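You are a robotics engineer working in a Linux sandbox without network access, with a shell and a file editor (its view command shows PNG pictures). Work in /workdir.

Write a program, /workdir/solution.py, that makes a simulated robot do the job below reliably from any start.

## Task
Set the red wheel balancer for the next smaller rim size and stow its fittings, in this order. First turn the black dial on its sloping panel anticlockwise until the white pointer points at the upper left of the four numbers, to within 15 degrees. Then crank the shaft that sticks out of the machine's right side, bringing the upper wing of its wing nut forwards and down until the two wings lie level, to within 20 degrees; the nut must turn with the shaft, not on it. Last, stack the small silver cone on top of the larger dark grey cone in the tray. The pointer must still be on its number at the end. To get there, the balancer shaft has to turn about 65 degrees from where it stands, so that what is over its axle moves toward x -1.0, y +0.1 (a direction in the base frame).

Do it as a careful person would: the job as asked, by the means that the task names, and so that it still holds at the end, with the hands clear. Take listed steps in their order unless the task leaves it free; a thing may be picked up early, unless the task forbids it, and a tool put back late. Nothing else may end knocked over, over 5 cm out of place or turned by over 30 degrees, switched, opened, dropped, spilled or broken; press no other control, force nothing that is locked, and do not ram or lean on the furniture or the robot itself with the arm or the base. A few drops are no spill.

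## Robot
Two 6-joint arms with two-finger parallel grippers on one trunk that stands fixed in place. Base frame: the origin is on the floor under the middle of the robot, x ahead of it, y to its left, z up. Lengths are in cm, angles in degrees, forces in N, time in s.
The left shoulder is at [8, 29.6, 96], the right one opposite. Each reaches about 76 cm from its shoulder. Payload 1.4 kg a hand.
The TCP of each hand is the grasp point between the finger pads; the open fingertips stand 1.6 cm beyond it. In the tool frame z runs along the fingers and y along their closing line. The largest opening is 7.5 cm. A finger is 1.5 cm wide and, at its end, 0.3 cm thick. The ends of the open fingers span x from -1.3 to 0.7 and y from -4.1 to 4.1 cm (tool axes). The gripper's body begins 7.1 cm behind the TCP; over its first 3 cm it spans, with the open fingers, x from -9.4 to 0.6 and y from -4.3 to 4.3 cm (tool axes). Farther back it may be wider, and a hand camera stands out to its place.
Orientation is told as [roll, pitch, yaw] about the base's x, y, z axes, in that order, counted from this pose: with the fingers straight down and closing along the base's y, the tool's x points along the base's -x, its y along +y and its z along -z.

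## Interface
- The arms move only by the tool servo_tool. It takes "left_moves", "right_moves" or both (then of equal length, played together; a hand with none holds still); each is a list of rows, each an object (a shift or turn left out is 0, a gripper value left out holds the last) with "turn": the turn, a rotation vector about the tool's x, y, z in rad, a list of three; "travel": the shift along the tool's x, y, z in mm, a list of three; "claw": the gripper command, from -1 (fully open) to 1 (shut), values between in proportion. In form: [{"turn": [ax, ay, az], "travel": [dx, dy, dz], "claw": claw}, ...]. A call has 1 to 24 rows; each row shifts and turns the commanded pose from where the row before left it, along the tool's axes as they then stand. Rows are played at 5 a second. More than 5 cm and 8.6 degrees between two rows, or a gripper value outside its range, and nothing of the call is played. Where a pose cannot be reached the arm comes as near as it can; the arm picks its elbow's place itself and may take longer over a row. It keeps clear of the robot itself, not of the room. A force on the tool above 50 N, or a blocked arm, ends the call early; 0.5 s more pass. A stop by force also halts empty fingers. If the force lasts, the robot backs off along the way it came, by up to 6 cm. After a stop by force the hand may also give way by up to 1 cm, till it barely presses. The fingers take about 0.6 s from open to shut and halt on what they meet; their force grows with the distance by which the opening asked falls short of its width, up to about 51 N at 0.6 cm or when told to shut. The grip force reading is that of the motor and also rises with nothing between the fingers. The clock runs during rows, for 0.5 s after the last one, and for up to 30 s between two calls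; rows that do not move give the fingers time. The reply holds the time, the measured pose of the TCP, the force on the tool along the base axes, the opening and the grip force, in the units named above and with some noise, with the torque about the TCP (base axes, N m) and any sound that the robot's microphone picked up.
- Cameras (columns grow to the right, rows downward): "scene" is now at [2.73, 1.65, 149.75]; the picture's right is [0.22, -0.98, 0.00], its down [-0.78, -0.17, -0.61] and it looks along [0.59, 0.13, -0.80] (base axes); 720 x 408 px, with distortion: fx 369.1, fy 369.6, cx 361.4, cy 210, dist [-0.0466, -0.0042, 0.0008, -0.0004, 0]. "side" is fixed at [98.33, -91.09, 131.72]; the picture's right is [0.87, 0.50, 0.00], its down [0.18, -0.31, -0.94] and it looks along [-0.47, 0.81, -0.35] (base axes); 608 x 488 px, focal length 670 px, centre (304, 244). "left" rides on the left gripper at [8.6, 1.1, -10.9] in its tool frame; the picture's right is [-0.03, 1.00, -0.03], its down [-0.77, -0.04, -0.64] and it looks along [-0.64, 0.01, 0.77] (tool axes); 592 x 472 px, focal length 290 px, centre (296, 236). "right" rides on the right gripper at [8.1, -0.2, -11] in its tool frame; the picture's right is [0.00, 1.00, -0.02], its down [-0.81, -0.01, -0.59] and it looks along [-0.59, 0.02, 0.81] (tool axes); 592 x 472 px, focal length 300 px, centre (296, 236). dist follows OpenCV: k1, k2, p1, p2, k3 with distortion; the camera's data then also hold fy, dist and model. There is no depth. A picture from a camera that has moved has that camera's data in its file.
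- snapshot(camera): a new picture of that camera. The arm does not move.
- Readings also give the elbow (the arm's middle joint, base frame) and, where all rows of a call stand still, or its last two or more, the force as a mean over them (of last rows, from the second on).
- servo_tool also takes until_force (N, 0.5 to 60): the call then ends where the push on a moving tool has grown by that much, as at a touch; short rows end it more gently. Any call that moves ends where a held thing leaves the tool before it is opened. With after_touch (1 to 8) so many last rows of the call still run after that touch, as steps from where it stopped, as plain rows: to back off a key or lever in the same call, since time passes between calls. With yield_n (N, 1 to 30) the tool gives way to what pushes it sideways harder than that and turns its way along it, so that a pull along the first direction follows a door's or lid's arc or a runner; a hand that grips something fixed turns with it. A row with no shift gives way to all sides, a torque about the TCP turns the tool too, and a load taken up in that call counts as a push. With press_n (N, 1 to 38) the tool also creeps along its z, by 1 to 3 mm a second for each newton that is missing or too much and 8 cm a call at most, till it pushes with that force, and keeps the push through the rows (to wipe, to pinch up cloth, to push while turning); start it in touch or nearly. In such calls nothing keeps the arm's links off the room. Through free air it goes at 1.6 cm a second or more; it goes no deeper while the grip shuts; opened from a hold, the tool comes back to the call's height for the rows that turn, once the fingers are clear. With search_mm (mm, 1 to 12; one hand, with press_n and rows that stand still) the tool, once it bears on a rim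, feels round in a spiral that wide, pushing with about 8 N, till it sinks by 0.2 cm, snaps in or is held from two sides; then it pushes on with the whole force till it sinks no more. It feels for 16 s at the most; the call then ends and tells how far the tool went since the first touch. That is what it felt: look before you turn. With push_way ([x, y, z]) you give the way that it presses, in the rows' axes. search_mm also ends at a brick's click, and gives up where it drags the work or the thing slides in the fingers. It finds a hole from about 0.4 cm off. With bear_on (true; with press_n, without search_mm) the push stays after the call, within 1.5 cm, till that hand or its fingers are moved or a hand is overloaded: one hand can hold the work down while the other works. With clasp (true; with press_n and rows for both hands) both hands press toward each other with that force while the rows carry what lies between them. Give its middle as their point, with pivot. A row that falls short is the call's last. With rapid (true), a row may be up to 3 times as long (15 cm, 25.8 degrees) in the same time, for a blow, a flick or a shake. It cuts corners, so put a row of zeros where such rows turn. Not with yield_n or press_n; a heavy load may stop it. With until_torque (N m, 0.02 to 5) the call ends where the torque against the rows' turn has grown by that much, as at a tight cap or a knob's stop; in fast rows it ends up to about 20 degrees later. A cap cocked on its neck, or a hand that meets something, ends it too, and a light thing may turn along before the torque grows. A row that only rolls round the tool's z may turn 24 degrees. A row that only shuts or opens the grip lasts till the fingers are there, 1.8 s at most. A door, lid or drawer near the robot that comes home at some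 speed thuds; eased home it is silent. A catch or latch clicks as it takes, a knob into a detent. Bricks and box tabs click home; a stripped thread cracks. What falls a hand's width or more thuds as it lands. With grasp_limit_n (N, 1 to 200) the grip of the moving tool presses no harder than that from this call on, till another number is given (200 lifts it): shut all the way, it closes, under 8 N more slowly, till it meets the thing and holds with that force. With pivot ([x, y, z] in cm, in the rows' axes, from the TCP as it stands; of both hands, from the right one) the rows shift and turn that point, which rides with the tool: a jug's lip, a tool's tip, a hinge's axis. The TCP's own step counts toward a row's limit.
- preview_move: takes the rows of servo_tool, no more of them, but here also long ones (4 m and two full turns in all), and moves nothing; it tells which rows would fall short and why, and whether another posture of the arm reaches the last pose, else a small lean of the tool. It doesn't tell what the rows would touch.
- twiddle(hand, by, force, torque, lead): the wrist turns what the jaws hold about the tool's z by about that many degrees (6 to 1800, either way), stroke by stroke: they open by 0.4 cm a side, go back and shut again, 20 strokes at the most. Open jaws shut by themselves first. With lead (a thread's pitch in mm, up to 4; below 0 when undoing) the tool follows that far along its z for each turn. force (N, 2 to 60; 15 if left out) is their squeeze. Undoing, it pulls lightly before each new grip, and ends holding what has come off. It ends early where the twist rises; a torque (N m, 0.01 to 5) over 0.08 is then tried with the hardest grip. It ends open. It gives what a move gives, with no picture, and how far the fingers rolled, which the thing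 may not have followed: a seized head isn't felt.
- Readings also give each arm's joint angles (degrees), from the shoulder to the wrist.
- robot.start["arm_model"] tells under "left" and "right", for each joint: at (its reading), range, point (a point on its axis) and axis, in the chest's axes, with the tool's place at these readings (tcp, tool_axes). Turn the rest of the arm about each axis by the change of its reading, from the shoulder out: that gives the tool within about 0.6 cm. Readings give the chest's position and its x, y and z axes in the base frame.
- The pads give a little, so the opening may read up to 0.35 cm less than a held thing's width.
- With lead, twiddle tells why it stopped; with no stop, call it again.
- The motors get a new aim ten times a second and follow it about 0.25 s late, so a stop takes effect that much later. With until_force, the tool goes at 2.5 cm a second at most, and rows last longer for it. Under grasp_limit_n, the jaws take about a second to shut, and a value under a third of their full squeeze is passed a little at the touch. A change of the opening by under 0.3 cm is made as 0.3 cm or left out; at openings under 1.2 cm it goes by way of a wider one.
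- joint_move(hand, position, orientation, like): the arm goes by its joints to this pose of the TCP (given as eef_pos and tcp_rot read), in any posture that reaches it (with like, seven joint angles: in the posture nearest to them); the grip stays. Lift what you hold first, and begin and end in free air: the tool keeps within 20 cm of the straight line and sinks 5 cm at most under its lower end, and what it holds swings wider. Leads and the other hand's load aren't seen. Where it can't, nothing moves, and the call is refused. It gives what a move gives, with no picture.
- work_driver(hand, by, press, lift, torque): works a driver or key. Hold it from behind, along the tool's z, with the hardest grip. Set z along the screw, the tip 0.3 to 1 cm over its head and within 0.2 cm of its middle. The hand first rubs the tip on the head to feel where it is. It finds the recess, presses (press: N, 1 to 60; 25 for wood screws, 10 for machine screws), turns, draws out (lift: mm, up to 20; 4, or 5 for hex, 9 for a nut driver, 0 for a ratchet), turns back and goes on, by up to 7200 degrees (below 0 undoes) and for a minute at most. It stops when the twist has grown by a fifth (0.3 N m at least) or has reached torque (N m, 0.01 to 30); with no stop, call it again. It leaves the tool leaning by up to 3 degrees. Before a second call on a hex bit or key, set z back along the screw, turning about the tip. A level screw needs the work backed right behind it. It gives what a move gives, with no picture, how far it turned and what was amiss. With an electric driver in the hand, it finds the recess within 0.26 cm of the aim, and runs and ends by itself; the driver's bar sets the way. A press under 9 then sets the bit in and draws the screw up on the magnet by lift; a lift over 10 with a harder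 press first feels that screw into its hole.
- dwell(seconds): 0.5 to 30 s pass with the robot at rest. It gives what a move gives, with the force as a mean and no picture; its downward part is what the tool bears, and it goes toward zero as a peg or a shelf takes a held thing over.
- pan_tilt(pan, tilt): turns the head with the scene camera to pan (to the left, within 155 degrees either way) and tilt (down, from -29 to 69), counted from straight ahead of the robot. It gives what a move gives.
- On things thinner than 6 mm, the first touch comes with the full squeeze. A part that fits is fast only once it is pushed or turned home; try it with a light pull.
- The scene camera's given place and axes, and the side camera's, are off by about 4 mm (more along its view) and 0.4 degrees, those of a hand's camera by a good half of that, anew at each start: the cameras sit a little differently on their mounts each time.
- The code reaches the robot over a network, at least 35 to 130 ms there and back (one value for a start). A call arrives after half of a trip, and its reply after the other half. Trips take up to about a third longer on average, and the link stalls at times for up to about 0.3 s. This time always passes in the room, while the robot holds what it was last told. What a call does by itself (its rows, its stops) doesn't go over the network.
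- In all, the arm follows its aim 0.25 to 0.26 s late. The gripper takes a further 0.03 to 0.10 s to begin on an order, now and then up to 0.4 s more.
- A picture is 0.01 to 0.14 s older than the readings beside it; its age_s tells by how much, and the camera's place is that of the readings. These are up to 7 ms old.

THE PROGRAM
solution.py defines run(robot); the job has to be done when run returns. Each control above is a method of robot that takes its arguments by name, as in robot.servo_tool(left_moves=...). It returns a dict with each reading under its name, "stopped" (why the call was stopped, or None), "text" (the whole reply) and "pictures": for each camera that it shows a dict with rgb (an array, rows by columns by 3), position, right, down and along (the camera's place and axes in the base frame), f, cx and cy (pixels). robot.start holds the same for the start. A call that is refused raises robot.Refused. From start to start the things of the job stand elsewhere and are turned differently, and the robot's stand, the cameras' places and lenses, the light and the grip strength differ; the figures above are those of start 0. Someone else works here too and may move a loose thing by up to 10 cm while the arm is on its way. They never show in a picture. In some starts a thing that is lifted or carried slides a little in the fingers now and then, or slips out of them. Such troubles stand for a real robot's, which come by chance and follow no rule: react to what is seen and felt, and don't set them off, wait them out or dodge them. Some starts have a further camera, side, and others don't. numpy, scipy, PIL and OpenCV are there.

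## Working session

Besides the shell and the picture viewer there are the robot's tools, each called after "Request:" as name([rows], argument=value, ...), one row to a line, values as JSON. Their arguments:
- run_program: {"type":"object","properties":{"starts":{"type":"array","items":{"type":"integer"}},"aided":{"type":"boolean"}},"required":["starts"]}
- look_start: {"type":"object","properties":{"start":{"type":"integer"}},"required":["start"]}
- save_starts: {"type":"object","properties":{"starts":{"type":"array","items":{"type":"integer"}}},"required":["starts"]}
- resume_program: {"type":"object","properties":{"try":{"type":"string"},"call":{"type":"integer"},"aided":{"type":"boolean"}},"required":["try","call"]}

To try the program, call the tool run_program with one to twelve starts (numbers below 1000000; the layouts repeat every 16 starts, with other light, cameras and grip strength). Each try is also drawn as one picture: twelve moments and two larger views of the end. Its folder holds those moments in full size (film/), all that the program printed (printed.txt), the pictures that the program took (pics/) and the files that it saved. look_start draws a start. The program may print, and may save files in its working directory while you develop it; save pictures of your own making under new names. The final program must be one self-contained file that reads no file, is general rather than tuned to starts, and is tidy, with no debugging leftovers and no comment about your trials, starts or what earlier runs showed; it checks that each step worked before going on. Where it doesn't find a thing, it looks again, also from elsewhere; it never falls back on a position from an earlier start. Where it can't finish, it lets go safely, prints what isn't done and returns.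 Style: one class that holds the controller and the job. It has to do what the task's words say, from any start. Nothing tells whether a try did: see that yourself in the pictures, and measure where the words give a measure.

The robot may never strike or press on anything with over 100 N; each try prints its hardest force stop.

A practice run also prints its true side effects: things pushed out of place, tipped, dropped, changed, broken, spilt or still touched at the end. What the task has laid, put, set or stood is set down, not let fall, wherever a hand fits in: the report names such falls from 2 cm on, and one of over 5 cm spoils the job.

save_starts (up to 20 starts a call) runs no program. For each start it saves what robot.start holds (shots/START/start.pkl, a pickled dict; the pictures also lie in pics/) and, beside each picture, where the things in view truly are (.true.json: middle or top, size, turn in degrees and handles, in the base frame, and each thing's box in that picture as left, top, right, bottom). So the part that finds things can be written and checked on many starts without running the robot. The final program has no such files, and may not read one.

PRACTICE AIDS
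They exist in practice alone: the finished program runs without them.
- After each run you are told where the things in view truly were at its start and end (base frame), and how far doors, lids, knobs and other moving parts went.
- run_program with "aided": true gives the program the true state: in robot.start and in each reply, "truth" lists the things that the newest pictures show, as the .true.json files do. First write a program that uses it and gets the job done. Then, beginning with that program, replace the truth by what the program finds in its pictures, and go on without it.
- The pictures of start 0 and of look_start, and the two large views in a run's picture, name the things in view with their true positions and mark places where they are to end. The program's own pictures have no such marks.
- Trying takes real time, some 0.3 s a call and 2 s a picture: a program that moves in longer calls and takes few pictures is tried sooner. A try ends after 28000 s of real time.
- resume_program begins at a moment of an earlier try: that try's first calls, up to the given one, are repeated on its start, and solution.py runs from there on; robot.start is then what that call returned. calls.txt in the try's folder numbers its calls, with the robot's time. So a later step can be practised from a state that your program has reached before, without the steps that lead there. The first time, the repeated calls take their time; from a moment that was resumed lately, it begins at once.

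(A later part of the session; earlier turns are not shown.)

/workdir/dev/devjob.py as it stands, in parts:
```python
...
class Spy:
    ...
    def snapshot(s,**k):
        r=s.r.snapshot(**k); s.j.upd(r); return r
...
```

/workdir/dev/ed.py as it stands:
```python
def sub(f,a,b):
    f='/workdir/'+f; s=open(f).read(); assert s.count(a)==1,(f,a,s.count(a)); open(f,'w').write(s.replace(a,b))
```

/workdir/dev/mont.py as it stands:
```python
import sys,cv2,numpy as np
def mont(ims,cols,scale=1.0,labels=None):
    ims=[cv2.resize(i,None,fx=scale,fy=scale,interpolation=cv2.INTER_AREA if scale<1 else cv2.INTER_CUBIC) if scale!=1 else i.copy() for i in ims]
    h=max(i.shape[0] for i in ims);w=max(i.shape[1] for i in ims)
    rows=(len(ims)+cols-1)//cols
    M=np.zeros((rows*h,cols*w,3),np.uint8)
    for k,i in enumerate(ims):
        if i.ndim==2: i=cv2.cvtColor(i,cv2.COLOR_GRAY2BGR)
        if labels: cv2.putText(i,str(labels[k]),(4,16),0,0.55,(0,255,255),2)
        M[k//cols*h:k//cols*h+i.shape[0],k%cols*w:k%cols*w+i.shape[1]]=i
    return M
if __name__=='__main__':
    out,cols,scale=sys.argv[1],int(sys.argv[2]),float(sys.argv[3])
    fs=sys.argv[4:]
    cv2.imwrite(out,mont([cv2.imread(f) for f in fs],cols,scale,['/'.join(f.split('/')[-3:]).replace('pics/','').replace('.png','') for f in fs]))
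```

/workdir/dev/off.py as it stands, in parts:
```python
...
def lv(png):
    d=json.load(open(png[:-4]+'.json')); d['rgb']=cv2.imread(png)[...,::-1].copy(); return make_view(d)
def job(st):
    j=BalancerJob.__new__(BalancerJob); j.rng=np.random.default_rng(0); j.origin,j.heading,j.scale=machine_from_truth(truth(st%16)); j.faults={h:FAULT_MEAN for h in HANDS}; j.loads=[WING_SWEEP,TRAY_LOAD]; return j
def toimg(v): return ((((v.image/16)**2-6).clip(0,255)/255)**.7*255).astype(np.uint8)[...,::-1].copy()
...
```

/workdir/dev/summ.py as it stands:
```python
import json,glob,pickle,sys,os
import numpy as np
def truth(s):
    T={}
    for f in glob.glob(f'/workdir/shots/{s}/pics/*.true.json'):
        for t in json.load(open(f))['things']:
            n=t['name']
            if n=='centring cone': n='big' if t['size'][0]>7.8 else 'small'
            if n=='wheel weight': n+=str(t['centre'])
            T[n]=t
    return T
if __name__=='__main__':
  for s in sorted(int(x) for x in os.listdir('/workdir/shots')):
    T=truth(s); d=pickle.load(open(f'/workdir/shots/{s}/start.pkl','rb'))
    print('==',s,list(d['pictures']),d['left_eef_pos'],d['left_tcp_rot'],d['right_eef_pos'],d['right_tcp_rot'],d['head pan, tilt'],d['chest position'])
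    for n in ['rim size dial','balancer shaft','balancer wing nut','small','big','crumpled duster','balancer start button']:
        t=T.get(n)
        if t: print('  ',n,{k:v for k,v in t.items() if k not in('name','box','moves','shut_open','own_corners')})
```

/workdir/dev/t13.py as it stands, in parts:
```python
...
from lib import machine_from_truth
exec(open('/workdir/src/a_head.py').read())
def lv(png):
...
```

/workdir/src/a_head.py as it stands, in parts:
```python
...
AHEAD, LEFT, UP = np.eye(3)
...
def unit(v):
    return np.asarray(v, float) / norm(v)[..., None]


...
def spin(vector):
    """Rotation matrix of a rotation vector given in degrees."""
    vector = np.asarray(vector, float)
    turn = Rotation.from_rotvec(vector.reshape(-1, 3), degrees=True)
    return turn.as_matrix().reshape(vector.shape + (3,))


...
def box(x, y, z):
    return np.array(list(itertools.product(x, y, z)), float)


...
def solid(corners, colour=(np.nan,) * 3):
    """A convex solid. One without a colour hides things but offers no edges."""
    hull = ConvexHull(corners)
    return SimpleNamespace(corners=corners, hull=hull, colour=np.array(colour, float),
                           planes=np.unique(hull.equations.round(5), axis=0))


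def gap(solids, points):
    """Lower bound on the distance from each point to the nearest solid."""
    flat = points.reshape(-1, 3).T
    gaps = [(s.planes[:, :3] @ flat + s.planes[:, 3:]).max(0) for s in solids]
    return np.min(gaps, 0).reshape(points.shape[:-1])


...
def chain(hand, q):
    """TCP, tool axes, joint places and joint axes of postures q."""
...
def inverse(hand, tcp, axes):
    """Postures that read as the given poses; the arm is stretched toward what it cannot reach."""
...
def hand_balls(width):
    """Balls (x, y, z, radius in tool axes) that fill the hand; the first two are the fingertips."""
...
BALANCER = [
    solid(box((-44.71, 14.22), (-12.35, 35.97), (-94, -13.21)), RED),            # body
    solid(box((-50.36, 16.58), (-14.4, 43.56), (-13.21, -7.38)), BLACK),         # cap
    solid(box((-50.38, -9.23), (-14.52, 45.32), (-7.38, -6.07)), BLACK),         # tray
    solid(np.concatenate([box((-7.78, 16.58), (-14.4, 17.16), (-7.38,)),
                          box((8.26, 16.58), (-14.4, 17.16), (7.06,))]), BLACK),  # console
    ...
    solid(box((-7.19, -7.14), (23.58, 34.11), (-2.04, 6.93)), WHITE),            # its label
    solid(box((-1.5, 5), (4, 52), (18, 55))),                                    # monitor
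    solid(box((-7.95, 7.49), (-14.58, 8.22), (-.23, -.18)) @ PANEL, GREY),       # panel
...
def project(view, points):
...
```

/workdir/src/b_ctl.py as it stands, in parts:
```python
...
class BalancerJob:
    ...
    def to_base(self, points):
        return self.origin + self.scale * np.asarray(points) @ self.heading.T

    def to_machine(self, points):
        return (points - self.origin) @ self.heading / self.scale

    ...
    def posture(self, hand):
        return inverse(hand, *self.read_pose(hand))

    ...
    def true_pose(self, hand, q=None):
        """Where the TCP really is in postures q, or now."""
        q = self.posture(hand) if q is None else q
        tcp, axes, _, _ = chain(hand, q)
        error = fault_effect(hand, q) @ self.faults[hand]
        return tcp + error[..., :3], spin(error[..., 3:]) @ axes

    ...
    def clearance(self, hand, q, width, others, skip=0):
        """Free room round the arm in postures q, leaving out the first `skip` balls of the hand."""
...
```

View /workdir/view/m1.png

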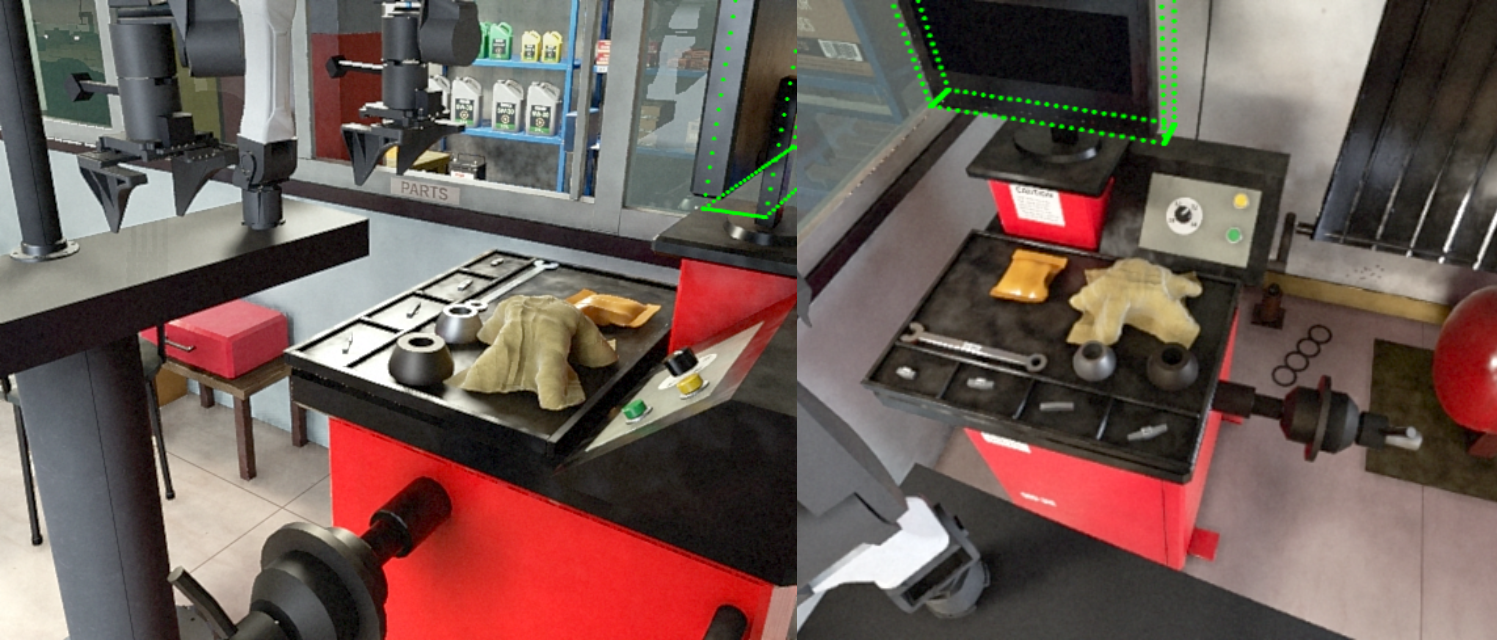

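```bash
cd /workdir/dev && cat > t27.py <<'E'
from off import *
import os
ims=[]
def edges(j,v,im,c,col=(0,255,0),k=1,o=(0,0)):
    for a in c:
        for b in c:
            if (a!=b).sum()==1:
                for p in (project(v,j.to_base(np.linspace(a,b,30)))-o+.5)*k-.5: cv2.circle(im,tuple(p.round().astype(int)),1,col,-1)
for st in range(16):
    f=f'/workdir/shots/{st}/pics/000_side.png'
    if os.path.exists(f):
        j=job(st); v=lv(f); print(st,j.to_machine(v.eye),project(v,j.to_base([-1.5,4,18])))
L=[(int(a.split(':')[0]),a.split(':')[1]) for a in sys.argv[1:]]
for st,f in L:
    j=job(st); v=lv('/workdir/'+f); im=toimg(v); c=project(v,j.to_base([-3,14,20])).astype(int); o=np.clip(c-[80,80],0,np.array(im.shape[1::-1])-160)
    im=cv2.resize(im[o[1]:o[1]+160,o[0]:o[0]+160],None,fx=3,fy=3,interpolation=cv2.INTER_CUBIC); im=(255*(im/255)**.7).astype(np.uint8)
    edges(j,v,im,BALANCER[7].corners,k=3,o=o); edges(j,v,im,BALANCER[5].corners,(0,255,255),3,o); ims.append(im)
if ims: cv2.imwrite('/workdir/view/m1.png',mont(ims,3,1))
E
python t27.py
```

```text
0 [  36.7 -117.8   50.3] [489.8 173. ]
1 [   4.6 -106.3   22.7] [524.1 139.5]
2 [-54.5 -32.3  88.6] [398.8  89.3]
3 [  8.9 -93.3  31.7] [438.3 119.6]
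4 [-58.  -33.8  83.4] [368.2  81. ]
5 [  2.  -79.8  30.2] [520.6 125.3]
6 [ -2.7 -90.9  34.8] [481.6 116.9]
7 [-53.7 -33.6  86.8] [298.7  84.9]
8 [-24.9 -31.3 123.2] [411.3 135.2]
9 [  25.9 -100.8   21.7] [545.7 165.2]
10 [ 17.5 -89.   37.2] [536.1 154.3]
11 [ -6.5 -92.7  39. ] [478.8 113.8]
12 [  3.6 -86.8  30.3] [528.4 122.3]
13 [ 22.3 -85.6  26.3] [542.4 150.4]
14 [-79.3  66.3  26.2] [153.2 168.5]
15 [ -28.2 -103.3   29.9] [486.5 128.7]
```

```bash
cd /workdir/dev && python t27.py $(for s in 6 11 3 8 14 15; do echo $s:shots/$s/pics/000_side.png; done) >/dev/null
```

```text
(no output)
```

View /workdir/view/m1.png

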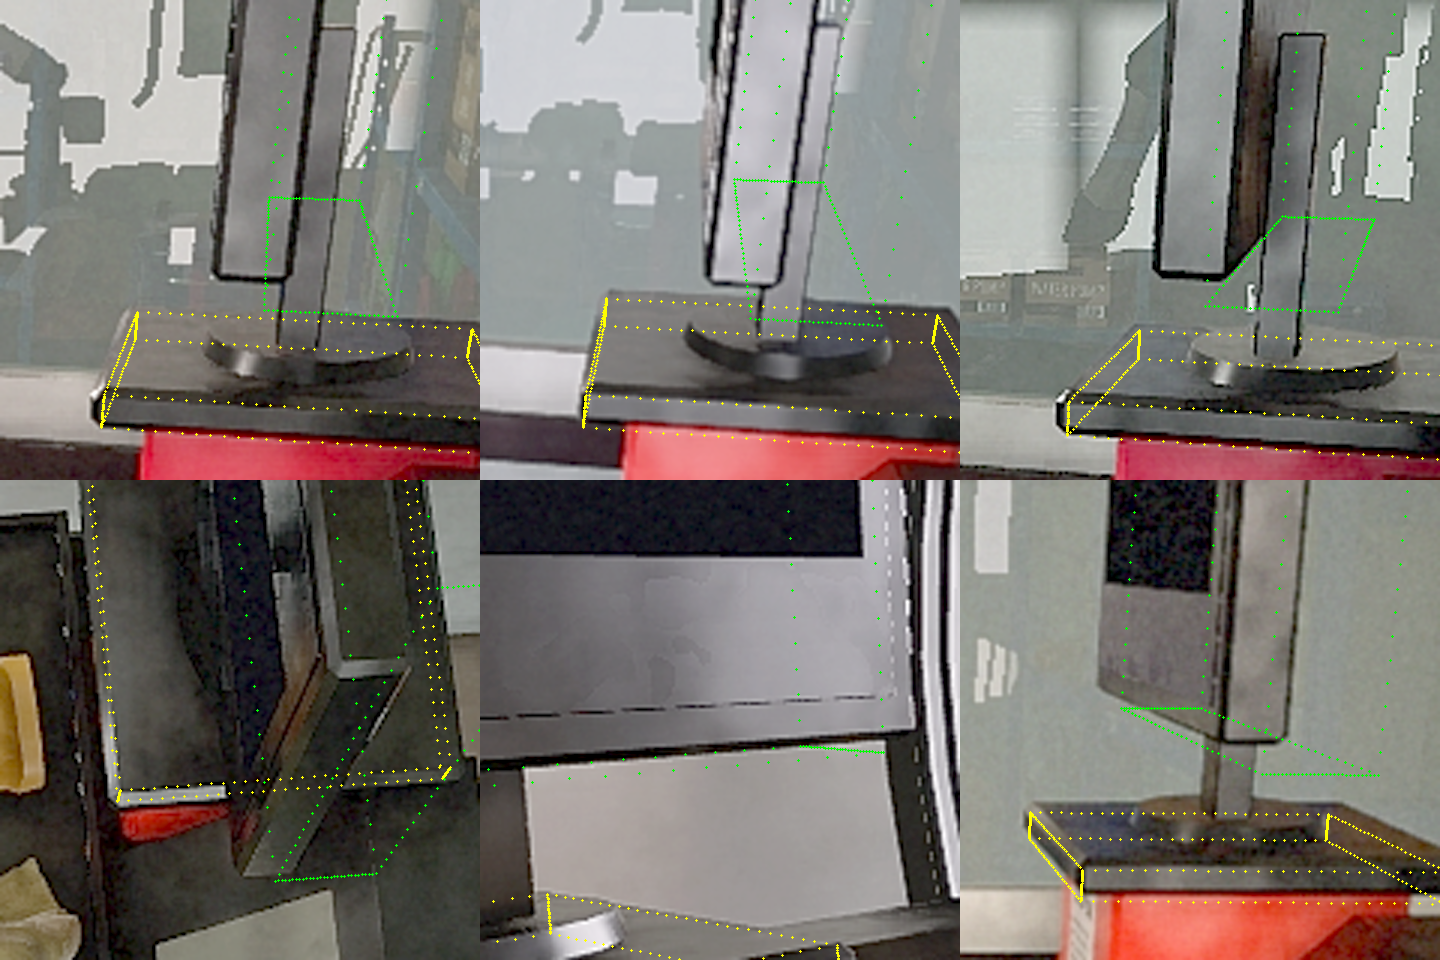

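```bash
cd /workdir/dev && python - <<'E'
from ed import sub
sub('src/a_head.py',"solid(box((-1.5, 5), (4, 52), (18, 55))),   ","solid(box((-4, 2), (3.5, 52), (19.2, 55))), ")
E
cat > t28.py <<'E'
from off import *
ims=[]
for a in sys.argv[1:]:
    st,h=a.split(':'); st=int(st); j=job(st); j.readings=pickle.load(open(f'/workdir/shots/{st}/start.pkl','rb')); v=lv(f'/workdir/shots/{st}/pics/000_side.png'); im=toimg(v)
    q=j.posture(h); tcp,axes,places,ja=chain(h,q); _,sh,el,wr,hub,_=places; over=ja[4]
    arm=[el+t*(wr-el) for t in (.6,.8,1)]+[hub+6.3*over,(wr+hub)/2+3*over]; B=hand_balls(7.5)[6:]
    C=np.concatenate([tcp+B[:,:3]@axes.T,arm]); R=np.append(B[:,3],[4,3.5,3.5,4.3,4])
    c=project(v,hub+4*axes[:,2]).astype(int); print(st,h,c,unit(v.eye-hub)@axes,q.round()); o=np.clip(c-[130,150],0,np.array(im.shape[1::-1])-[260,300]); k=2
    im=cv2.resize(im[o[1]:o[1]+300,o[0]:o[0]+260],None,fx=k,fy=k,interpolation=cv2.INTER_CUBIC)
    for p,r in zip(C,R): cv2.circle(im,tuple(((project(v,p)-o+.5)*k).astype(int)),int(k*r*v.focal[0]/((p-v.eye)@v.axes[:,2])),(0,255,0),1)
    ims.append(im)
cv2.imwrite('/workdir/view/m1.png',mont(ims[:3],3,1))
E
python t28.py $(for s in 0 1 3 5 6 9 10 11 12 13 14 15; do echo $s:left $s:right; done) | awk '{print}' | cut -c1-90
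```

```text
0 left [319  79] [-0.5 -0.9 -0.1] [-10.   6.  87.  87.  -0. -10.]
0 right [215 112] [-0.6 -0.8 -0.1] [46. 22. 73. 85.  0. 46.]
1 left [286  69] [-0.4 -0.9  0.1] [-12.   8.  88.  84.   0. -12.]
1 right [106 191] [-0.6 -0.8 -0. ] [-0. 27. 93. 60. -0. -0.]
3 left [129 165] [ 0.1 -1.  -0.2] [ -0.   8. 118.  54.   0.   0.]
3 right [290 266] [ 0.3 -0.9 -0.3] [-0. 27. 93. 60.  0. -0.]
5 left [383 148] [-0.2 -1.  -0.2] [-0. 52. 51. 77.  0.  0.]
5 right [170 242] [-0.6 -0.8 -0.3] [-0. 27. 94. 60. -0. -0.]
6 left [228 149] [-0.3 -0.9 -0.2] [ 15.   7. 119.  54.  -0.  16.]
6 right [128 315] [-0.4 -0.8 -0.4] [-0. 27. 93. 60.  0. -0.]
9 left [242  90] [ 0.2 -1.   0.1] [-16.  12.  89.  78.  -0. -16.]
9 right [219  68] [ 0.1 -1.   0.2] [43. 14. 87. 79. -0. 43.]
10 left [303  41] [-0.6 -0.8  0. ] [ 0.  5. 95. 80.  0.  1.]
10 right [117  66] [-0.8 -0.6 -0. ] [47. 24. 77. 80.  0. 47.]
11 left [217  66] [-0.4 -0.9 -0.1] [36.  2. 91. 88.  0. 36.]
11 right [ 30 337] [-0.7 -0.6 -0.5] [ 0. 27. 93. 60.  0. -0.]
12 left [288  73] [-0.4 -0.9 -0. ] [36.  1. 91. 87. -0. 36.]
12 right [128 269] [-0.6 -0.7 -0.3] [-0. 27. 93. 60. -0. -0.]
13 left [270  68] [-0.7 -0.7  0.1] [-14.  10.  86.  83.  -0. -14.]
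13 right [119  65] [-0.8 -0.5  0.1] [47. 24. 68. 87.  1. 47.]
14 left [518 424] [-0.4  0.8 -0.3] [-0. 27. 93. 60.  0.  0.]
14 right [391 247] [-0.3  0.9 -0.2] [  0.   8. 118.  54.  -0.  -0.]
15 left [232  57] [-0.1 -1.   0. ] [-27.   9.  90.  81.  -1. -27.]
15 right [187  57] [-0.1 -1.   0. ] [41. 11. 88. 81.  0. 41.]
```

```bash
cd /workdir/dev && python t28.py 3:left 5:left 13:right >/dev/null
```

```text
(no output)
```

View /workdir/view/m1.png

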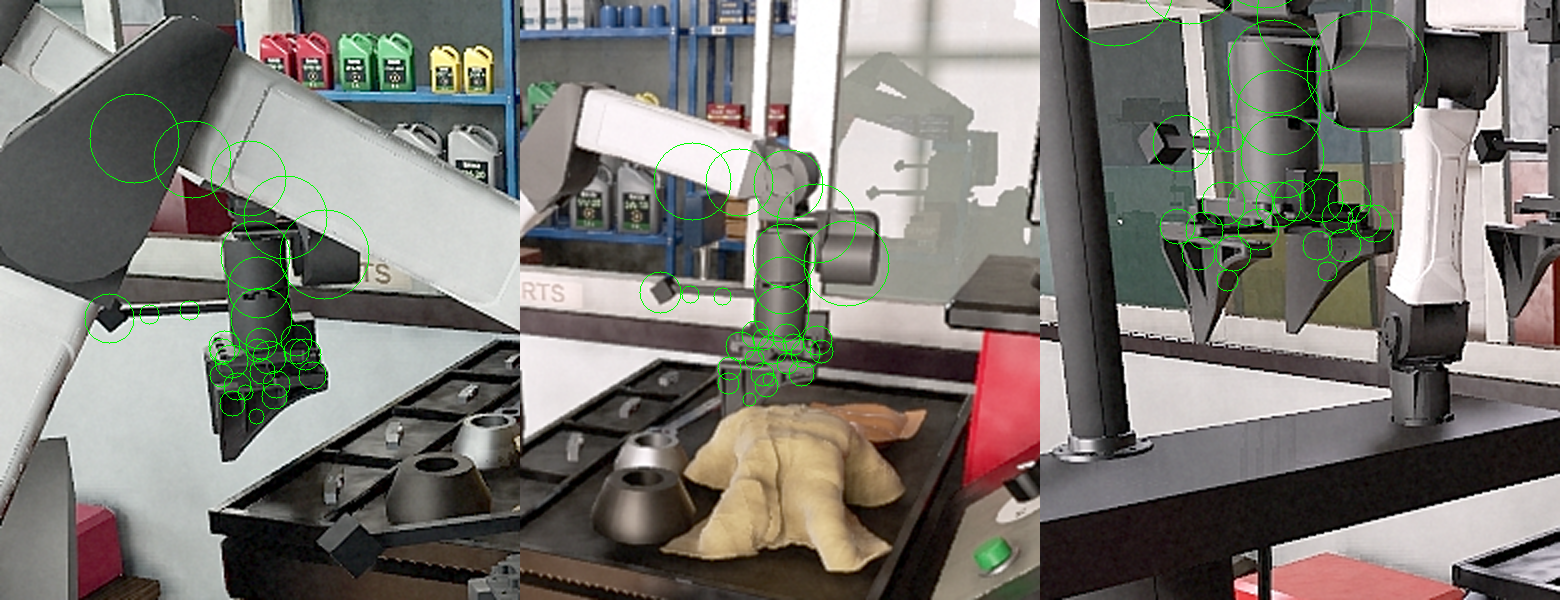

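```bash
cd /workdir/dev && sed -n 4,7p ../runs/021_start42/log.txt | cut -c1-130; cat > t29.py <<'E'
from off import *
j=job(10)
tcp,ax,_,_=chain('left',np.array([1.7,66.2,46.1,20.6,3,-64.4]))
for back,rise,roll in ((4,2,-18),(4,1.5,-9),(4,1,0),(3.2,.3,0),(0,0,0)):
    q=inverse('left',tcp-back*ax[:,2]+rise*UP,ax@spin(roll*UP)); t,a=j.true_pose('left',q); _,_,pl,ja=chain('left',q)
    P=j.to_machine(t+box((-9.4,.6),(-4.3,4.3),(-10.1,-7.1))@a.T); B=hand_balls(5)
    print(q.round(),'box-ped',gap(BALANCER[4:6],P).min().round(1),'balls',(j.scale*gap(BALANCER[4:6],j.to_machine(t+B[:,:3]@a.T))-B[:,3]).min().round(1),'motor',j.to_machine(pl[4]+6.3*ja[4]),j.clearance('left',q,5,[],6).round(1))
E
python t29.py
```

```text
  32.2 look left True (299, 0.89) err [-0.1  0.2  0.1  1.   2.6 -0.3] moved [-0.  -0.1  0.1]
  32.2 missing 80.0 80
  35.3 STOP stopped in row 4 (left hand): the force on the tool passed its limit at 50 N (the readings are from after the stop); t
  35.3 look left True (294, 0.85) err [-0.3  0.4 -0.1  0.8  3.  -0.4] moved [-0.1  0.1 -0.1]
[  2.  52.  65.  16.   3. -82.] box-ped 3.3 balls 2.4 motor [-13.2   4.4  26.1] 1.8
[  2.  53.  63.  17.   3. -73.] box-ped 2.3 balls 2.2 motor [-12.7   4.2  26.1] 1.6
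[  1.  54.  61.  18.   3. -65.] box-ped 2.2 balls 2.2 motor [-12.2   3.8  26. ] 1.2
[  2.  57.  59.  17.   3. -65.] box-ped 2.2 balls 2.2 motor [-11.6   3.8  24.6] 2.2
[  2.  66.  46.  21.   3. -64.] box-ped 2.2 balls 2.2 motor [-9.   3.9 21.9] 0.1
```

```bash
cd /workdir && cat > solution.py <<'E'
def run(robot):
    print('\n'.join(l for l in robot.start['text'].split('\n') if 'right_' not in l and 'chest' not in l)[:900])
    robot.snapshot(camera='side'); robot.snapshot(camera='scene')
E
```

```text
(no output)
```

Request:
resume_program(try="021_start42", call=16)

```text
start 42: the program ran to its end; ended at 34 s after 2 calls; force stops 0; side effects: none; picture: runs/022_start42/film.png
truly, at the start (base frame, cm): rim size dial middle [74.3, 29.1, 83.7], turned to 160.0 degrees (shut 0.0, open 240.0); balancer shaft middle [54.3, -5.0, 63.4], turned to 25.0 degrees (shut 0.0, open 360.0); centring cone middle [43.1, 32.5, 78.5], turned -84.0 degrees; centring cone middle [46.4, 20.4, 78.7], turned -66.0 degrees; wheel weight middle [33.6, 34.1, 77.4], turned -67.0 degrees; wheel weight middle [34.4, 19.6, 77.2], turned -51.0 degrees; wheel weight middle [32.8, 47.3, 77.2], turned -77.0 degrees; crumpled duster middle [56.1, 30.9, 79.5], its own corners [[45.2, 38.6, 77.0], [50.3, 19.6, 76.9], [66.6, 24.0, 78.1], [60.5, 43.0, 76.9]], 51% lying open; spanner middle [38.4, 52.3, 77.2], turned -84.0 degrees; wheel weight middle [30.2, 59.7, 77.2], turned -88.0 degrees; weights bag middle [55.1, 51.3, 77.9]
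truly, at the end (base frame, cm): rim size dial middle [74.3, 29.1, 83.7], turned to 160.0 degrees (shut 0.0, open 240.0); balancer shaft middle [54.3, -5.0, 63.4], turned to 25.0 degrees (shut 0.0, open 360.0); centring cone middle [43.1, 32.5, 78.5], turned -84.0 degrees; centring cone middle [46.4, 20.4, 78.7], turned -66.0 degrees; balancer calibrate button middle [78.7, 19.7, 86.3], slid to -0.0 (shut 0.0, open 0.6); balancer start button middle [74.1, 19.3, 82.2], slid to -0.0 (shut 0.0, open 0.6); crumpled duster middle [56.1, 30.9, 79.5], its own corners [[45.2, 38.6, 77.0], [50.3, 19.6, 76.9], [66.6, 24.0, 78.1], [60.5, 43.0, 76.9]], 51% lying open; weights bag middle [55.1, 51.3, 77.9]; wheel weight middle [34.4, 19.6, 77.2], turned -51.0 degrees; wheel weight middle [33.6, 34.1, 77.4], turned -67.0 degrees; spanner middle [38.4, 52.3, 77.2], turned -84.0 degrees; wheel weight middle [32.8, 47.3, 77.2], turned -77.0 degrees
truly, parts that move: rim size dial turns from 0 (shut) to 240 (open) degrees: 160 at the start, 160 to 160 on the way, 160 at the end; balancer shaft turns from 0 (shut) to 360 (open) degrees: 25 at the start, 25 to 25 on the way, 25 at the end; balancer calibrate button slides from 0 (shut) to 6 (open) mm: -0 at the start, -0 to -0 on the way, -0 at the end; balancer start button slides from 0 (shut) to 6 (open) mm: -0 at the start, -0 to -0 on the way, -0 at the end
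time: 33.9
left_eef_pos: [70.77, 29.09, 92.45]
left_tcp_rot: [-47.7, -7.1, 90.1]
left_ft_force: [-13.1, -1.7, 6.6]
left_mean force: [-12.29, -1.73, 6.06]
left_ft_torque: [0.51, -1.22, 1.18]
left_gripper_width: 5.18
left_finger_force: 0.0
left_joint angles: [-2.2, 49.6, 0.0, 63.4, 18.9, 93.2, 83.3]
left_elbow: [28.11, 30.79, 113.1]
left joints allow a turn about the tool's z of: [200.0, -30.0]
head pan, tilt: [21.5, 52.9]
```

Request:
resume_program(try="021_start42", call=17)

```text
start 42: the program ran to its end; ended at 36 s after 2 calls; force stops 1, the hardest at 50 N; side effects: none; picture: runs/023_start42/film.png
truly, at the start (base frame, cm): rim size dial middle [74.3, 29.1, 83.7], turned to 160.0 degrees (shut 0.0, open 240.0); balancer shaft middle [54.3, -5.0, 63.4], turned to 25.0 degrees (shut 0.0, open 360.0); centring cone middle [43.1, 32.5, 78.5], turned -84.0 degrees; centring cone middle [46.4, 20.4, 78.7], turned -66.0 degrees; wheel weight middle [33.6, 34.1, 77.4], turned -67.0 degrees; wheel weight middle [34.4, 19.6, 77.2], turned -51.0 degrees; wheel weight middle [32.8, 47.3, 77.2], turned -77.0 degrees; crumpled duster middle [56.1, 30.9, 79.5], its own corners [[45.2, 38.6, 77.0], [50.3, 19.6, 76.9], [66.6, 24.0, 78.1], [60.5, 43.0, 76.9]], 51% lying open; spanner middle [38.4, 52.3, 77.2], turned -84.0 degrees; wheel weight middle [30.2, 59.7, 77.2], turned -88.0 degrees; weights bag middle [55.1, 51.3, 77.9]
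truly, at the end (base frame, cm): rim size dial middle [74.3, 29.1, 83.7], turned to 160.0 degrees (shut 0.0, open 240.0); balancer shaft middle [54.3, -5.0, 63.4], turned to 25.0 degrees (shut 0.0, open 360.0); centring cone middle [43.1, 32.5, 78.5], turned -84.0 degrees; centring cone middle [46.4, 20.4, 78.7], turned -66.0 degrees; balancer start button middle [74.1, 19.3, 82.2], slid to -0.0 (shut 0.0, open 0.6); balancer calibrate button middle [78.7, 19.7, 86.3], slid to -0.0 (shut 0.0, open 0.6); crumpled duster middle [56.1, 30.9, 79.5], its own corners [[45.2, 38.6, 77.0], [50.3, 19.6, 76.9], [66.6, 24.0, 78.1], [60.5, 43.0, 76.9]], 51% lying open; weights bag middle [55.1, 51.3, 77.9]; wheel weight middle [33.6, 34.1, 77.4], turned -67.0 degrees; wheel weight middle [34.4, 19.6, 77.2], turned -51.0 degrees; spanner middle [38.4, 52.3, 77.2], turned -84.0 degrees; wheel weight middle [32.8, 47.3, 77.2], turned -77.0 degrees
truly, parts that move: rim size dial turns from 0 (shut) to 240 (open) degrees: 160 at the start, 160 to 160 on the way, 160 at the end; balancer shaft turns from 0 (shut) to 360 (open) degrees: 25 at the start, 25 to 25 on the way, 25 at the end; balancer calibrate button slides from 0 (shut) to 6 (open) mm: -0 at the start, -0 to -0 on the way, -0 at the end; balancer start button slides from 0 (shut) to 6 (open) mm: -0 at the start, -0 to -0 on the way, -0 at the end
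time: 35.3
left_eef_pos: [68.5, 30.61, 90.72]
left_tcp_rot: [-39.2, -17.1, 82.0]
left_ft_force: [-0.7, 0.1, 1.4]
left_ft_torque: [0.0, 0.1, 0.05]
left_gripper_width: 5.24
left_finger_force: 0.2
left_joint angles: [-2.7, 50.1, 0.0, 60.7, 27.4, 96.1, 70.8]
left_elbow: [28.19, 31.1, 112.9]
left joints allow a turn about the tool's z of: [190.0, -40.0]
head pan, tilt: [21.5, 52.9]
stops so far: 1, the hardest at 50 N
stopped in row 4 (left hand): the force on the tool passed its limit at 50 N (the readings are from after the stop); the commanded pose is now the measured one
```

```bash
cd /workdir/dev && ls ../runs/023_start42/pics/*.png && cat > t30.py <<'E'
from off import *
j=job(10); ims=[]
for r,q in (('022',[2.2,49.6,63.4,18.9,3.2,-83.3]),('023',[2.7,50.1,60.7,27.4,6.1,-70.8])):
  for cam in ('side','scene'):
    v=lv(sorted(glob.glob(f'/workdir/runs/{r}_start42/pics/*_{cam}.png'))[-1]); im=toimg(v)
    tcp,axes,places,ja=chain('left',np.array(q)); _,sh,el,wr,hub,_=places; over=ja[4]
    w=110 if cam=='side' else 55; k=220/w
    c=project(v,hub+4*axes[:,2]).astype(int); o=np.clip(c-w,0,np.array(im.shape[1::-1])-2*w)
    im=cv2.resize(im[o[1]:o[1]+2*w,o[0]:o[0]+2*w],None,fx=k,fy=k,interpolation=cv2.INTER_CUBIC); im=(255*(im/255)**.75).astype(np.uint8)
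    ims.append(im)
cv2.imwrite('/workdir/view/m1.png',mont(ims,4,1))
E
python t30.py
```

```text
../runs/023_start42/pics/023_side.png
../runs/023_start42/pics/024_scene.png
```

View /workdir/view/m1.png

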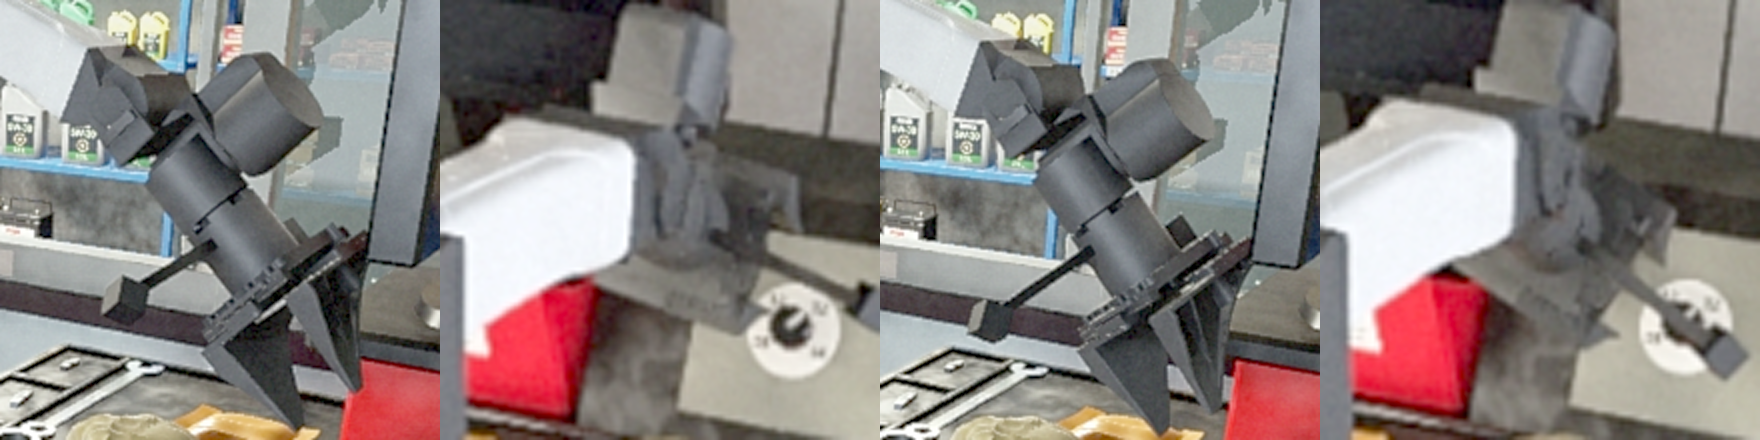

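```bash
cd /workdir && sed -n 1,9p runs/021_start44/log.txt | cut -c1-150; sed -n 14,40p runs/021_start44/calls.txt | tr '\n' ';'; cat > solution.py <<'E'
def run(robot):
    print(robot.start['left_gripper_width'])
    robot.snapshot(camera='side'); robot.snapshot(camera='left')
E
```

```text
  30.1 look left True (255, 0.78) err [-0.1 -0.2 -2.3  4.8  3.3 -1.1] moved [-0.  -0.2 -0.7]
  30.1 plan left [  3.2   0.4  13.9  -0.5 -23.9] [-11.   68.2  32.8   9.7   7.6 -80.8]
  33.0 look left True (231, 0.83) err [-0.1 -0.3 -2.3  4.7  3.5 -1.5] moved [ 0.  -0.1  0.1]
  34.5 look left True (198, 0.73) err [-0.3 -0.5 -2.6  4.8  1.3 -0.6] moved [-0.1 -0.1 -0.1]
  34.5 missing 80.0 80
  39.2 look left True (250, 0.8) err [-0.4 -0.4 -2.4  4.6  3.2 -1.1] moved [-0.1 -0.  -0. ]
  43.7   in F [-8.3  1.4 -0.7] w 5.31 q [-11.  70.  29.  12.   8. -80.] lag [0.  0.  0.1]
  54.5   rolled F [-1.3  0.7  5.6] w 2.7 q [ -11.   65.   41.    7.    6. -107.] lag [-0.4 -0.5  0.3]
  58.6 look left True (211, 0.8) err [-0.1 -0.1 -2.6  4.7  2.4 -1.4] moved [ 0.1  0.1 -0.1]
14 33.1 s snapshot;15 34.5 s servo_tool;16 34.5 s snapshot;17 36.1 s servo_tool;18 37.3 s servo_tool;19 38.2 s servo_tool;20 39.2 s servo_tool;21 39.3 s snapshot;22 40.8 s servo_tool;23 41.8 s servo_tool;24 42.8 s servo_tool;25 43.7 s servo_tool;26 49.7 s servo_tool;27 51.2 s servo_tool;28 52.6 s servo_tool;29 53.6 s servo_tool;30 54.5 s servo_tool;31 55.9 s servo_tool;32 57.5 s servo_tool;33 58.6 s servo_tool;34 58.7 s snapshot;35 60.4 s servo_tool;36 61.6 s servo_tool;37 62.6 s servo_tool;38 63.5 s servo_tool;39 63.6 s snapshot;40 65.1 s servo_tool;
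```

Request:
resume_program(try="021_start44", call=26)

```text
start 44: the program ran to its end; ended at 50 s after 2 calls; force stops 0; side effects: balancer rim is still touched; picture: runs/024_start44/film.png
truly, at the start (base frame, cm): rim size dial middle [80.6, 13.7, 94.9], turned to 160.0 degrees (shut 0.0, open 240.0); balancer shaft middle [53.6, -21.9, 71.9], turned to 25.0 degrees (shut 0.0, open 360.0); centring cone middle [46.0, 21.7, 88.8], turned -91.0 degrees; centring cone middle [48.5, 5.6, 89.1], turned 85.0 degrees; wheel weight middle [35.0, 53.9, 87.5], turned -96.0 degrees; wheel weight middle [36.1, 37.8, 87.5], turned -82.0 degrees; balancer wing nut middle [53.4, -32.5, 71.9], turned to 0.0 degrees (shut 0.0, open 180.0); spanner middle [44.1, 45.4, 87.4], turned 91.0 degrees; wheel weight middle [36.1, 23.5, 87.5], turned 115.0 degrees; wheel weight middle [35.2, 10.5, 87.5], turned -66.0 degrees; weights bag middle [62.1, 41.6, 88.5]
truly, at the end (base frame, cm): rim size dial middle [80.6, 13.7, 94.9], turned to 160.0 degrees (shut 0.0, open 240.0); balancer shaft middle [53.6, -21.9, 71.9], turned to 25.0 degrees (shut 0.0, open 360.0); centring cone middle [46.0, 21.7, 88.8], turned -91.0 degrees; centring cone middle [48.5, 5.6, 89.1], turned 85.0 degrees; balancer start button middle [79.1, 2.7, 93.1], slid to -0.0 (shut 0.0, open 0.6); balancer calibrate button middle [84.3, 2.7, 97.8], slid to -0.0 (shut 0.0, open 0.6); crumpled duster middle [60.5, 18.4, 90.6], its own corners [[49.3, 28.1, 87.3], [52.6, 7.1, 87.2], [71.1, 10.4, 88.5], [66.9, 30.5, 87.2]], 47% lying open; weights bag middle [62.1, 41.6, 88.5]; wheel weight middle [35.2, 10.5, 87.5], turned -66.0 degrees; wheel weight middle [36.1, 23.5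, 87.5], turned 115.0 degrees
truly, parts that move: rim size dial turns from 0 (shut) to 240 (open) degrees: 160 at the start, 160 to 160 on the way, 160 at the end; balancer shaft turns from 0 (shut) to 360 (open) degrees: 25 at the start, 25 to 25 on the way, 25 at the end; balancer wing nut turns from 0 (shut) to 180 (open) degrees: 0 at the start, 0 to 0 on the way, 0 at the end; balancer start button slides from 0 (shut) to 6 (open) mm: -0 at the start, -0 to -0 on the way, -0 at the end; balancer calibrate button slides from 0 (shut) to 6 (open) mm: -0 at the start, -0 to -0 on the way, -0 at the end
3.12
```

```bash
cd /workdir/dev && cat > t31.py <<'E'
from off import *
j=job(12); ims=[]
for f,w in (('024_start44/pics/*_side.png',70),('024_start44/pics/*_left.png',90),('021_start44/pics/*_left.png',236)):
    F=sorted(glob.glob('/workdir/runs/'+f)); v=lv(F[-1] if w<200 else F[5]); im=toimg(v); k=260/w
    c=project(v,j.to_base([-1.,0,1])).astype(int); o=np.clip(c-w,0,np.array(im.shape[1::-1])-2*w)
    im=cv2.resize(im[o[1]:o[1]+2*w,o[0]:o[0]+2*w],(520,520),interpolation=cv2.INTER_CUBIC); ims.append(im)
cv2.imwrite('/workdir/view/m1.png',mont(ims,3,1))
E
python t31.py
```

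```text
(no output)
```

View /workdir/view/m1.png

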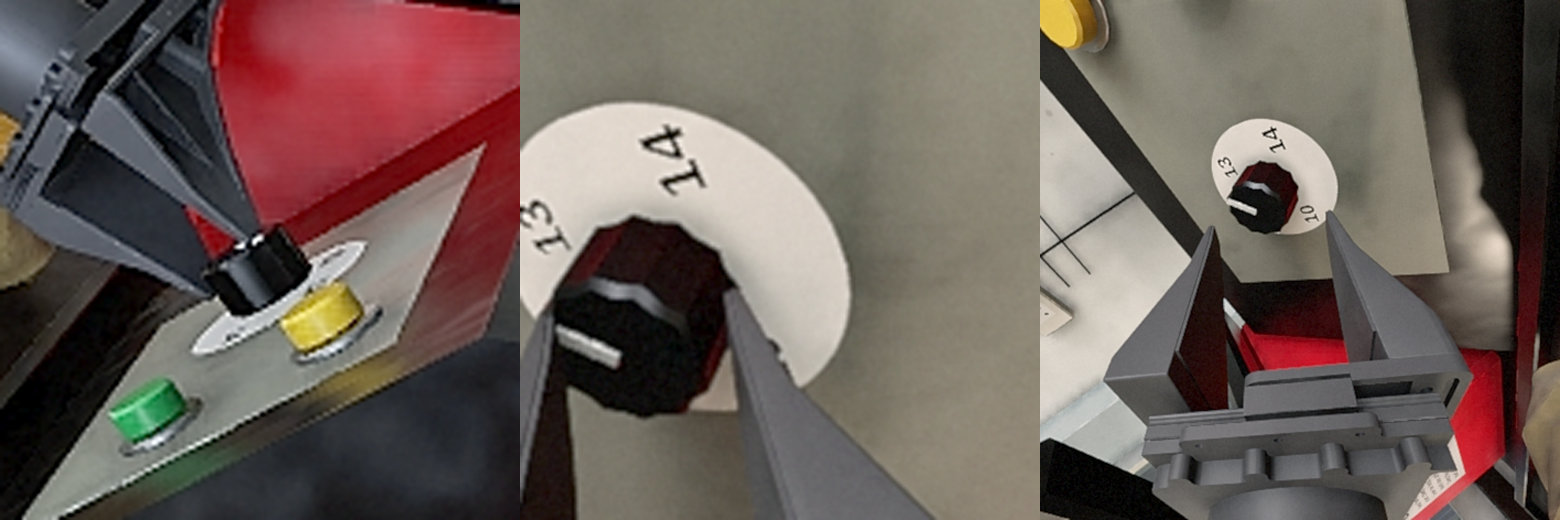

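Request:
resume_program(try="021_start44", call=30)

```text
start 44: the program ran to its end; ended at 55 s after 2 calls; force stops 0; side effects: balancer rim is still touched; picture: runs/025_start44/film.png
truly, at the start (base frame, cm): rim size dial middle [80.6, 13.7, 94.9], turned to 160.0 degrees (shut 0.0, open 240.0); balancer shaft middle [53.6, -21.9, 71.9], turned to 25.0 degrees (shut 0.0, open 360.0); centring cone middle [46.0, 21.7, 88.8], turned -91.0 degrees; centring cone middle [48.5, 5.6, 89.1], turned 85.0 degrees; wheel weight middle [35.0, 53.9, 87.5], turned -96.0 degrees; wheel weight middle [36.1, 37.8, 87.5], turned -82.0 degrees; balancer wing nut middle [53.4, -32.5, 71.9], turned to 0.0 degrees (shut 0.0, open 180.0); spanner middle [44.1, 45.4, 87.4], turned 91.0 degrees; wheel weight middle [36.1, 23.5, 87.5], turned 115.0 degrees; wheel weight middle [35.2, 10.5, 87.5], turned -66.0 degrees; weights bag middle [62.1, 41.6, 88.5]
truly, at the end (base frame, cm): rim size dial middle [80.6, 13.7, 94.9], turned to 146.6 degrees (shut 0.0, open 240.0); balancer shaft middle [53.6, -21.9, 71.9], turned to 25.0 degrees (shut 0.0, open 360.0); centring cone middle [46.0, 21.7, 88.8], turned -91.0 degrees; centring cone middle [48.5, 5.6, 89.1], turned 85.0 degrees; balancer start button middle [79.1, 2.7, 93.1], slid to -0.0 (shut 0.0, open 0.6); balancer calibrate button middle [84.3, 2.7, 97.8], slid to -0.0 (shut 0.0, open 0.6); crumpled duster middle [60.5, 18.4, 90.6], its own corners [[49.3, 28.1, 87.3], [52.6, 7.1, 87.2], [71.1, 10.4, 88.5], [66.9, 30.5, 87.2]], 47% lying open; weights bag middle [62.1, 41.6, 88.5]; wheel weight middle [35.2, 10.5, 87.5], turned -66.0 degrees; wheel weight middle [36.1, 23.5, 87.5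], turned 115.0 degrees
truly, parts that move: rim size dial turns from 0 (shut) to 240 (open) degrees: 160 at the start, 146.6 to 160 on the way, 146.6 at the end; balancer shaft turns from 0 (shut) to 360 (open) degrees: 25 at the start, 25 to 25 on the way, 25 at the end; balancer wing nut turns from 0 (shut) to 180 (open) degrees: 0 at the start, 0 to 0 on the way, 0 at the end; balancer start button slides from 0 (shut) to 6 (open) mm: -0 at the start, -0 to -0 on the way, -0 at the end; balancer calibrate button slides from 0 (shut) to 6 (open) mm: -0 at the start, -0 to -0 on the way, -0 at the end
2.7
```

```bash
cd /workdir/dev && sed -i "s/024_start44/025_start44/g; s/,('021_start44\/pics\/\*_left.png',236)//; s/,90)/,110)/" t31.py && python t31.py; cd ..; for d in runs/021_* runs/013_* runs/012_*; do echo $d $(grep -m1 ' plan ' $d/log.txt | cut -c12-50) $(grep -E 'rolled|missing' $d/log.txt | sed -E 's/.*missing ([-0-9.]+).*/\1/; s/.* w ([0-9.]+) .*lag (.*)/w\1\2/' | head -7); done
```

```text
runs/021_start33 left [ 1.8 1.7 23. 1.1 -6.4] [ -2.3 80.0 w3.43[ 0. -0. -0.] 33.0 w3.41[ 0.1 -0. -0.2] -4.0
runs/021_start34 left [ 2.7 -0.3 18.3 -1.7 -28.4] [ 79.0 w4.13[ 0.1 -0. -0. ] 37.0 w4.14[ 0. -0.1 0.1] -4.0
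runs/021_start38 left [ 2.1 -0.6 17.3 -1.9 -31.8] [ 80.0 w3.47[-0.1 -0.1 0.1] 46.0 w3.33[-0.2 -0.1 0.1] 16.0 w3.64[ 0. -0.2 -0.1] -1.0
runs/021_start42 left [ 1.7 1.6 18.6 -0.8 -2.8] [ 1.7 80.0 w0.0[-4.4 1.8 5.2] 79.0 w3.04[-0.9 0. 1. ] 50.0 w0.0[-1.6 0. 0.8] 49.0
runs/021_start44 left [ 3.2 0.4 13.9 -0.5 -23.9] [ 80.0 w2.7[-0.4 -0.5 0.3] 66.0 w2.61[-0.4 -0.6 0.4] 50.0 w2.58[-0.4 -0.5 0.3] 45.0
runs/021_start45 left [ 1.7 0. 22. 1.5 -17.3] [ 79.0 w3.42[-0.1 -0.5 0.4] 37.0 w3.51[ 0. -0.5 0.4] -3.0
runs/021_start46 right [ 2.3 2. 21.2 7.6 6.4] [ -4. 80.0 w3.8[-0.1 -0.4 0.3] 33.0 w3.74[-0.1 -0.4 0.3] 3.0
runs/021_start47 left [ 1.9 1.3 23. 1.9 -9.5] [-13.1 80.0 w3.47[ 0.2 -0.2 -0. ] 31.0 w3.36[ 0.1 -0.1 0. ] -4.0
runs/013_start14 right [ 2.2 1.9 21.8 7.6 6.4] [ -4. 80.0 w3.8[-0. -0.5 0.3] 34.0 w3.77[ 0. -0.4 0.3] 2.0
runs/013_start2 left [ 2.5 -0.6 22.6 -2.8 -28.7] [ 80.0 w4.18[ 0.1 0.2 -0.1] 32.0 w4.22[-0. 0. -0.] -5.0
runs/013_start3 right [ 1.2 0.3 12. 9. 21.6] [ 20. 80.0 w3.9[-0.1 0.5 0.3] 56.0 w3.94[-0. 0.7 0.3] 37.0 w3.84[-0.1 0.6 0.3] 19.0
runs/013_start4 right [ 1.2 -0.2 12. 7.8 23.5] [ 16. 80.0 w3.99[0.2 0. 0.2] 52.0 w4.03[0.2 0.1 0.2] 26.0 w4.07[0.2 0.2 0.1] 1.0
runs/013_start7 left [ 0.8 -2.9 12. 1.4 40.5] [-25.4 80.0 w2.86[-0. 0.1 -0.4] 56.0 w2.63[-0.1 0.1 -0.4] 36.0 w2.83[-0. 0.2 -0.4] 10.0
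runs/013_start8 right [ 1.2 -2.1 12. -15.4 -38.1] 81.0 w3.64[-0.1 -0. -0.4] 57.0 w3.38[-0.4 0.1 -0.5] 35.0 w3.31[-0.3 0.1 -0.4] 16.0
runs/012_start0 left [ 2.1 2. 21.2 2.1 1.1] [-17.1 80.0 w3.23[ 0.3 -0.1 0.3] 32.0 w3.17[0.2 0. 0.1] -1.0
runs/012_start11 left [ 1. -2.5 9.9 39.2 38. ] [ -1.8 79.0 w3.51[-0.3 0.1 0.4] 39.0 w3.89[-0.2 -0. 0.3] -7.0 w4.04[-0.1 0.5 0.1] 1.0
runs/012_start5 left [ 1.5 -1.6 9.9 33.9 32.2] [-19.4 80.0 w3.4[ 0.1 -0.1 -0.1] 54.0 w3.55[ 0.2 -0.2 -0.2] 39.0 w3.37[ 0.1 -0.1 -0.1] 27.0
runs/012_start7 right [-0.4 -0.4 8.2 56.6 20.2] [ 23. 148.0 w3.44[0.3 0.2 0.3] 147.0 w3.92[ 0.1 0.2 -0.1] 142.0 w4.06[ 0.1 0.3 -0. ] 148.0
runs/012_start8 right [ 1.2 1.2 11.9 44.8 22.7] [ 20. 83.0 w4.07[0.2 0.5 0.4] 86.0 w4.1[0.1 0.5 0.1] 90.0 w4.07[0.1 0.8 0.1] 94.0
runs/012_start9 left [ 1.6 -3.1 9.4 28.5 26.8] [-23.3 80.0 w2.48[-0.2 0.3 0.3] 54.0 w2.89[-0.1 0.1 0.1] 32.0 w2.85[-0.1 0.1 -0. ] 18.0
```

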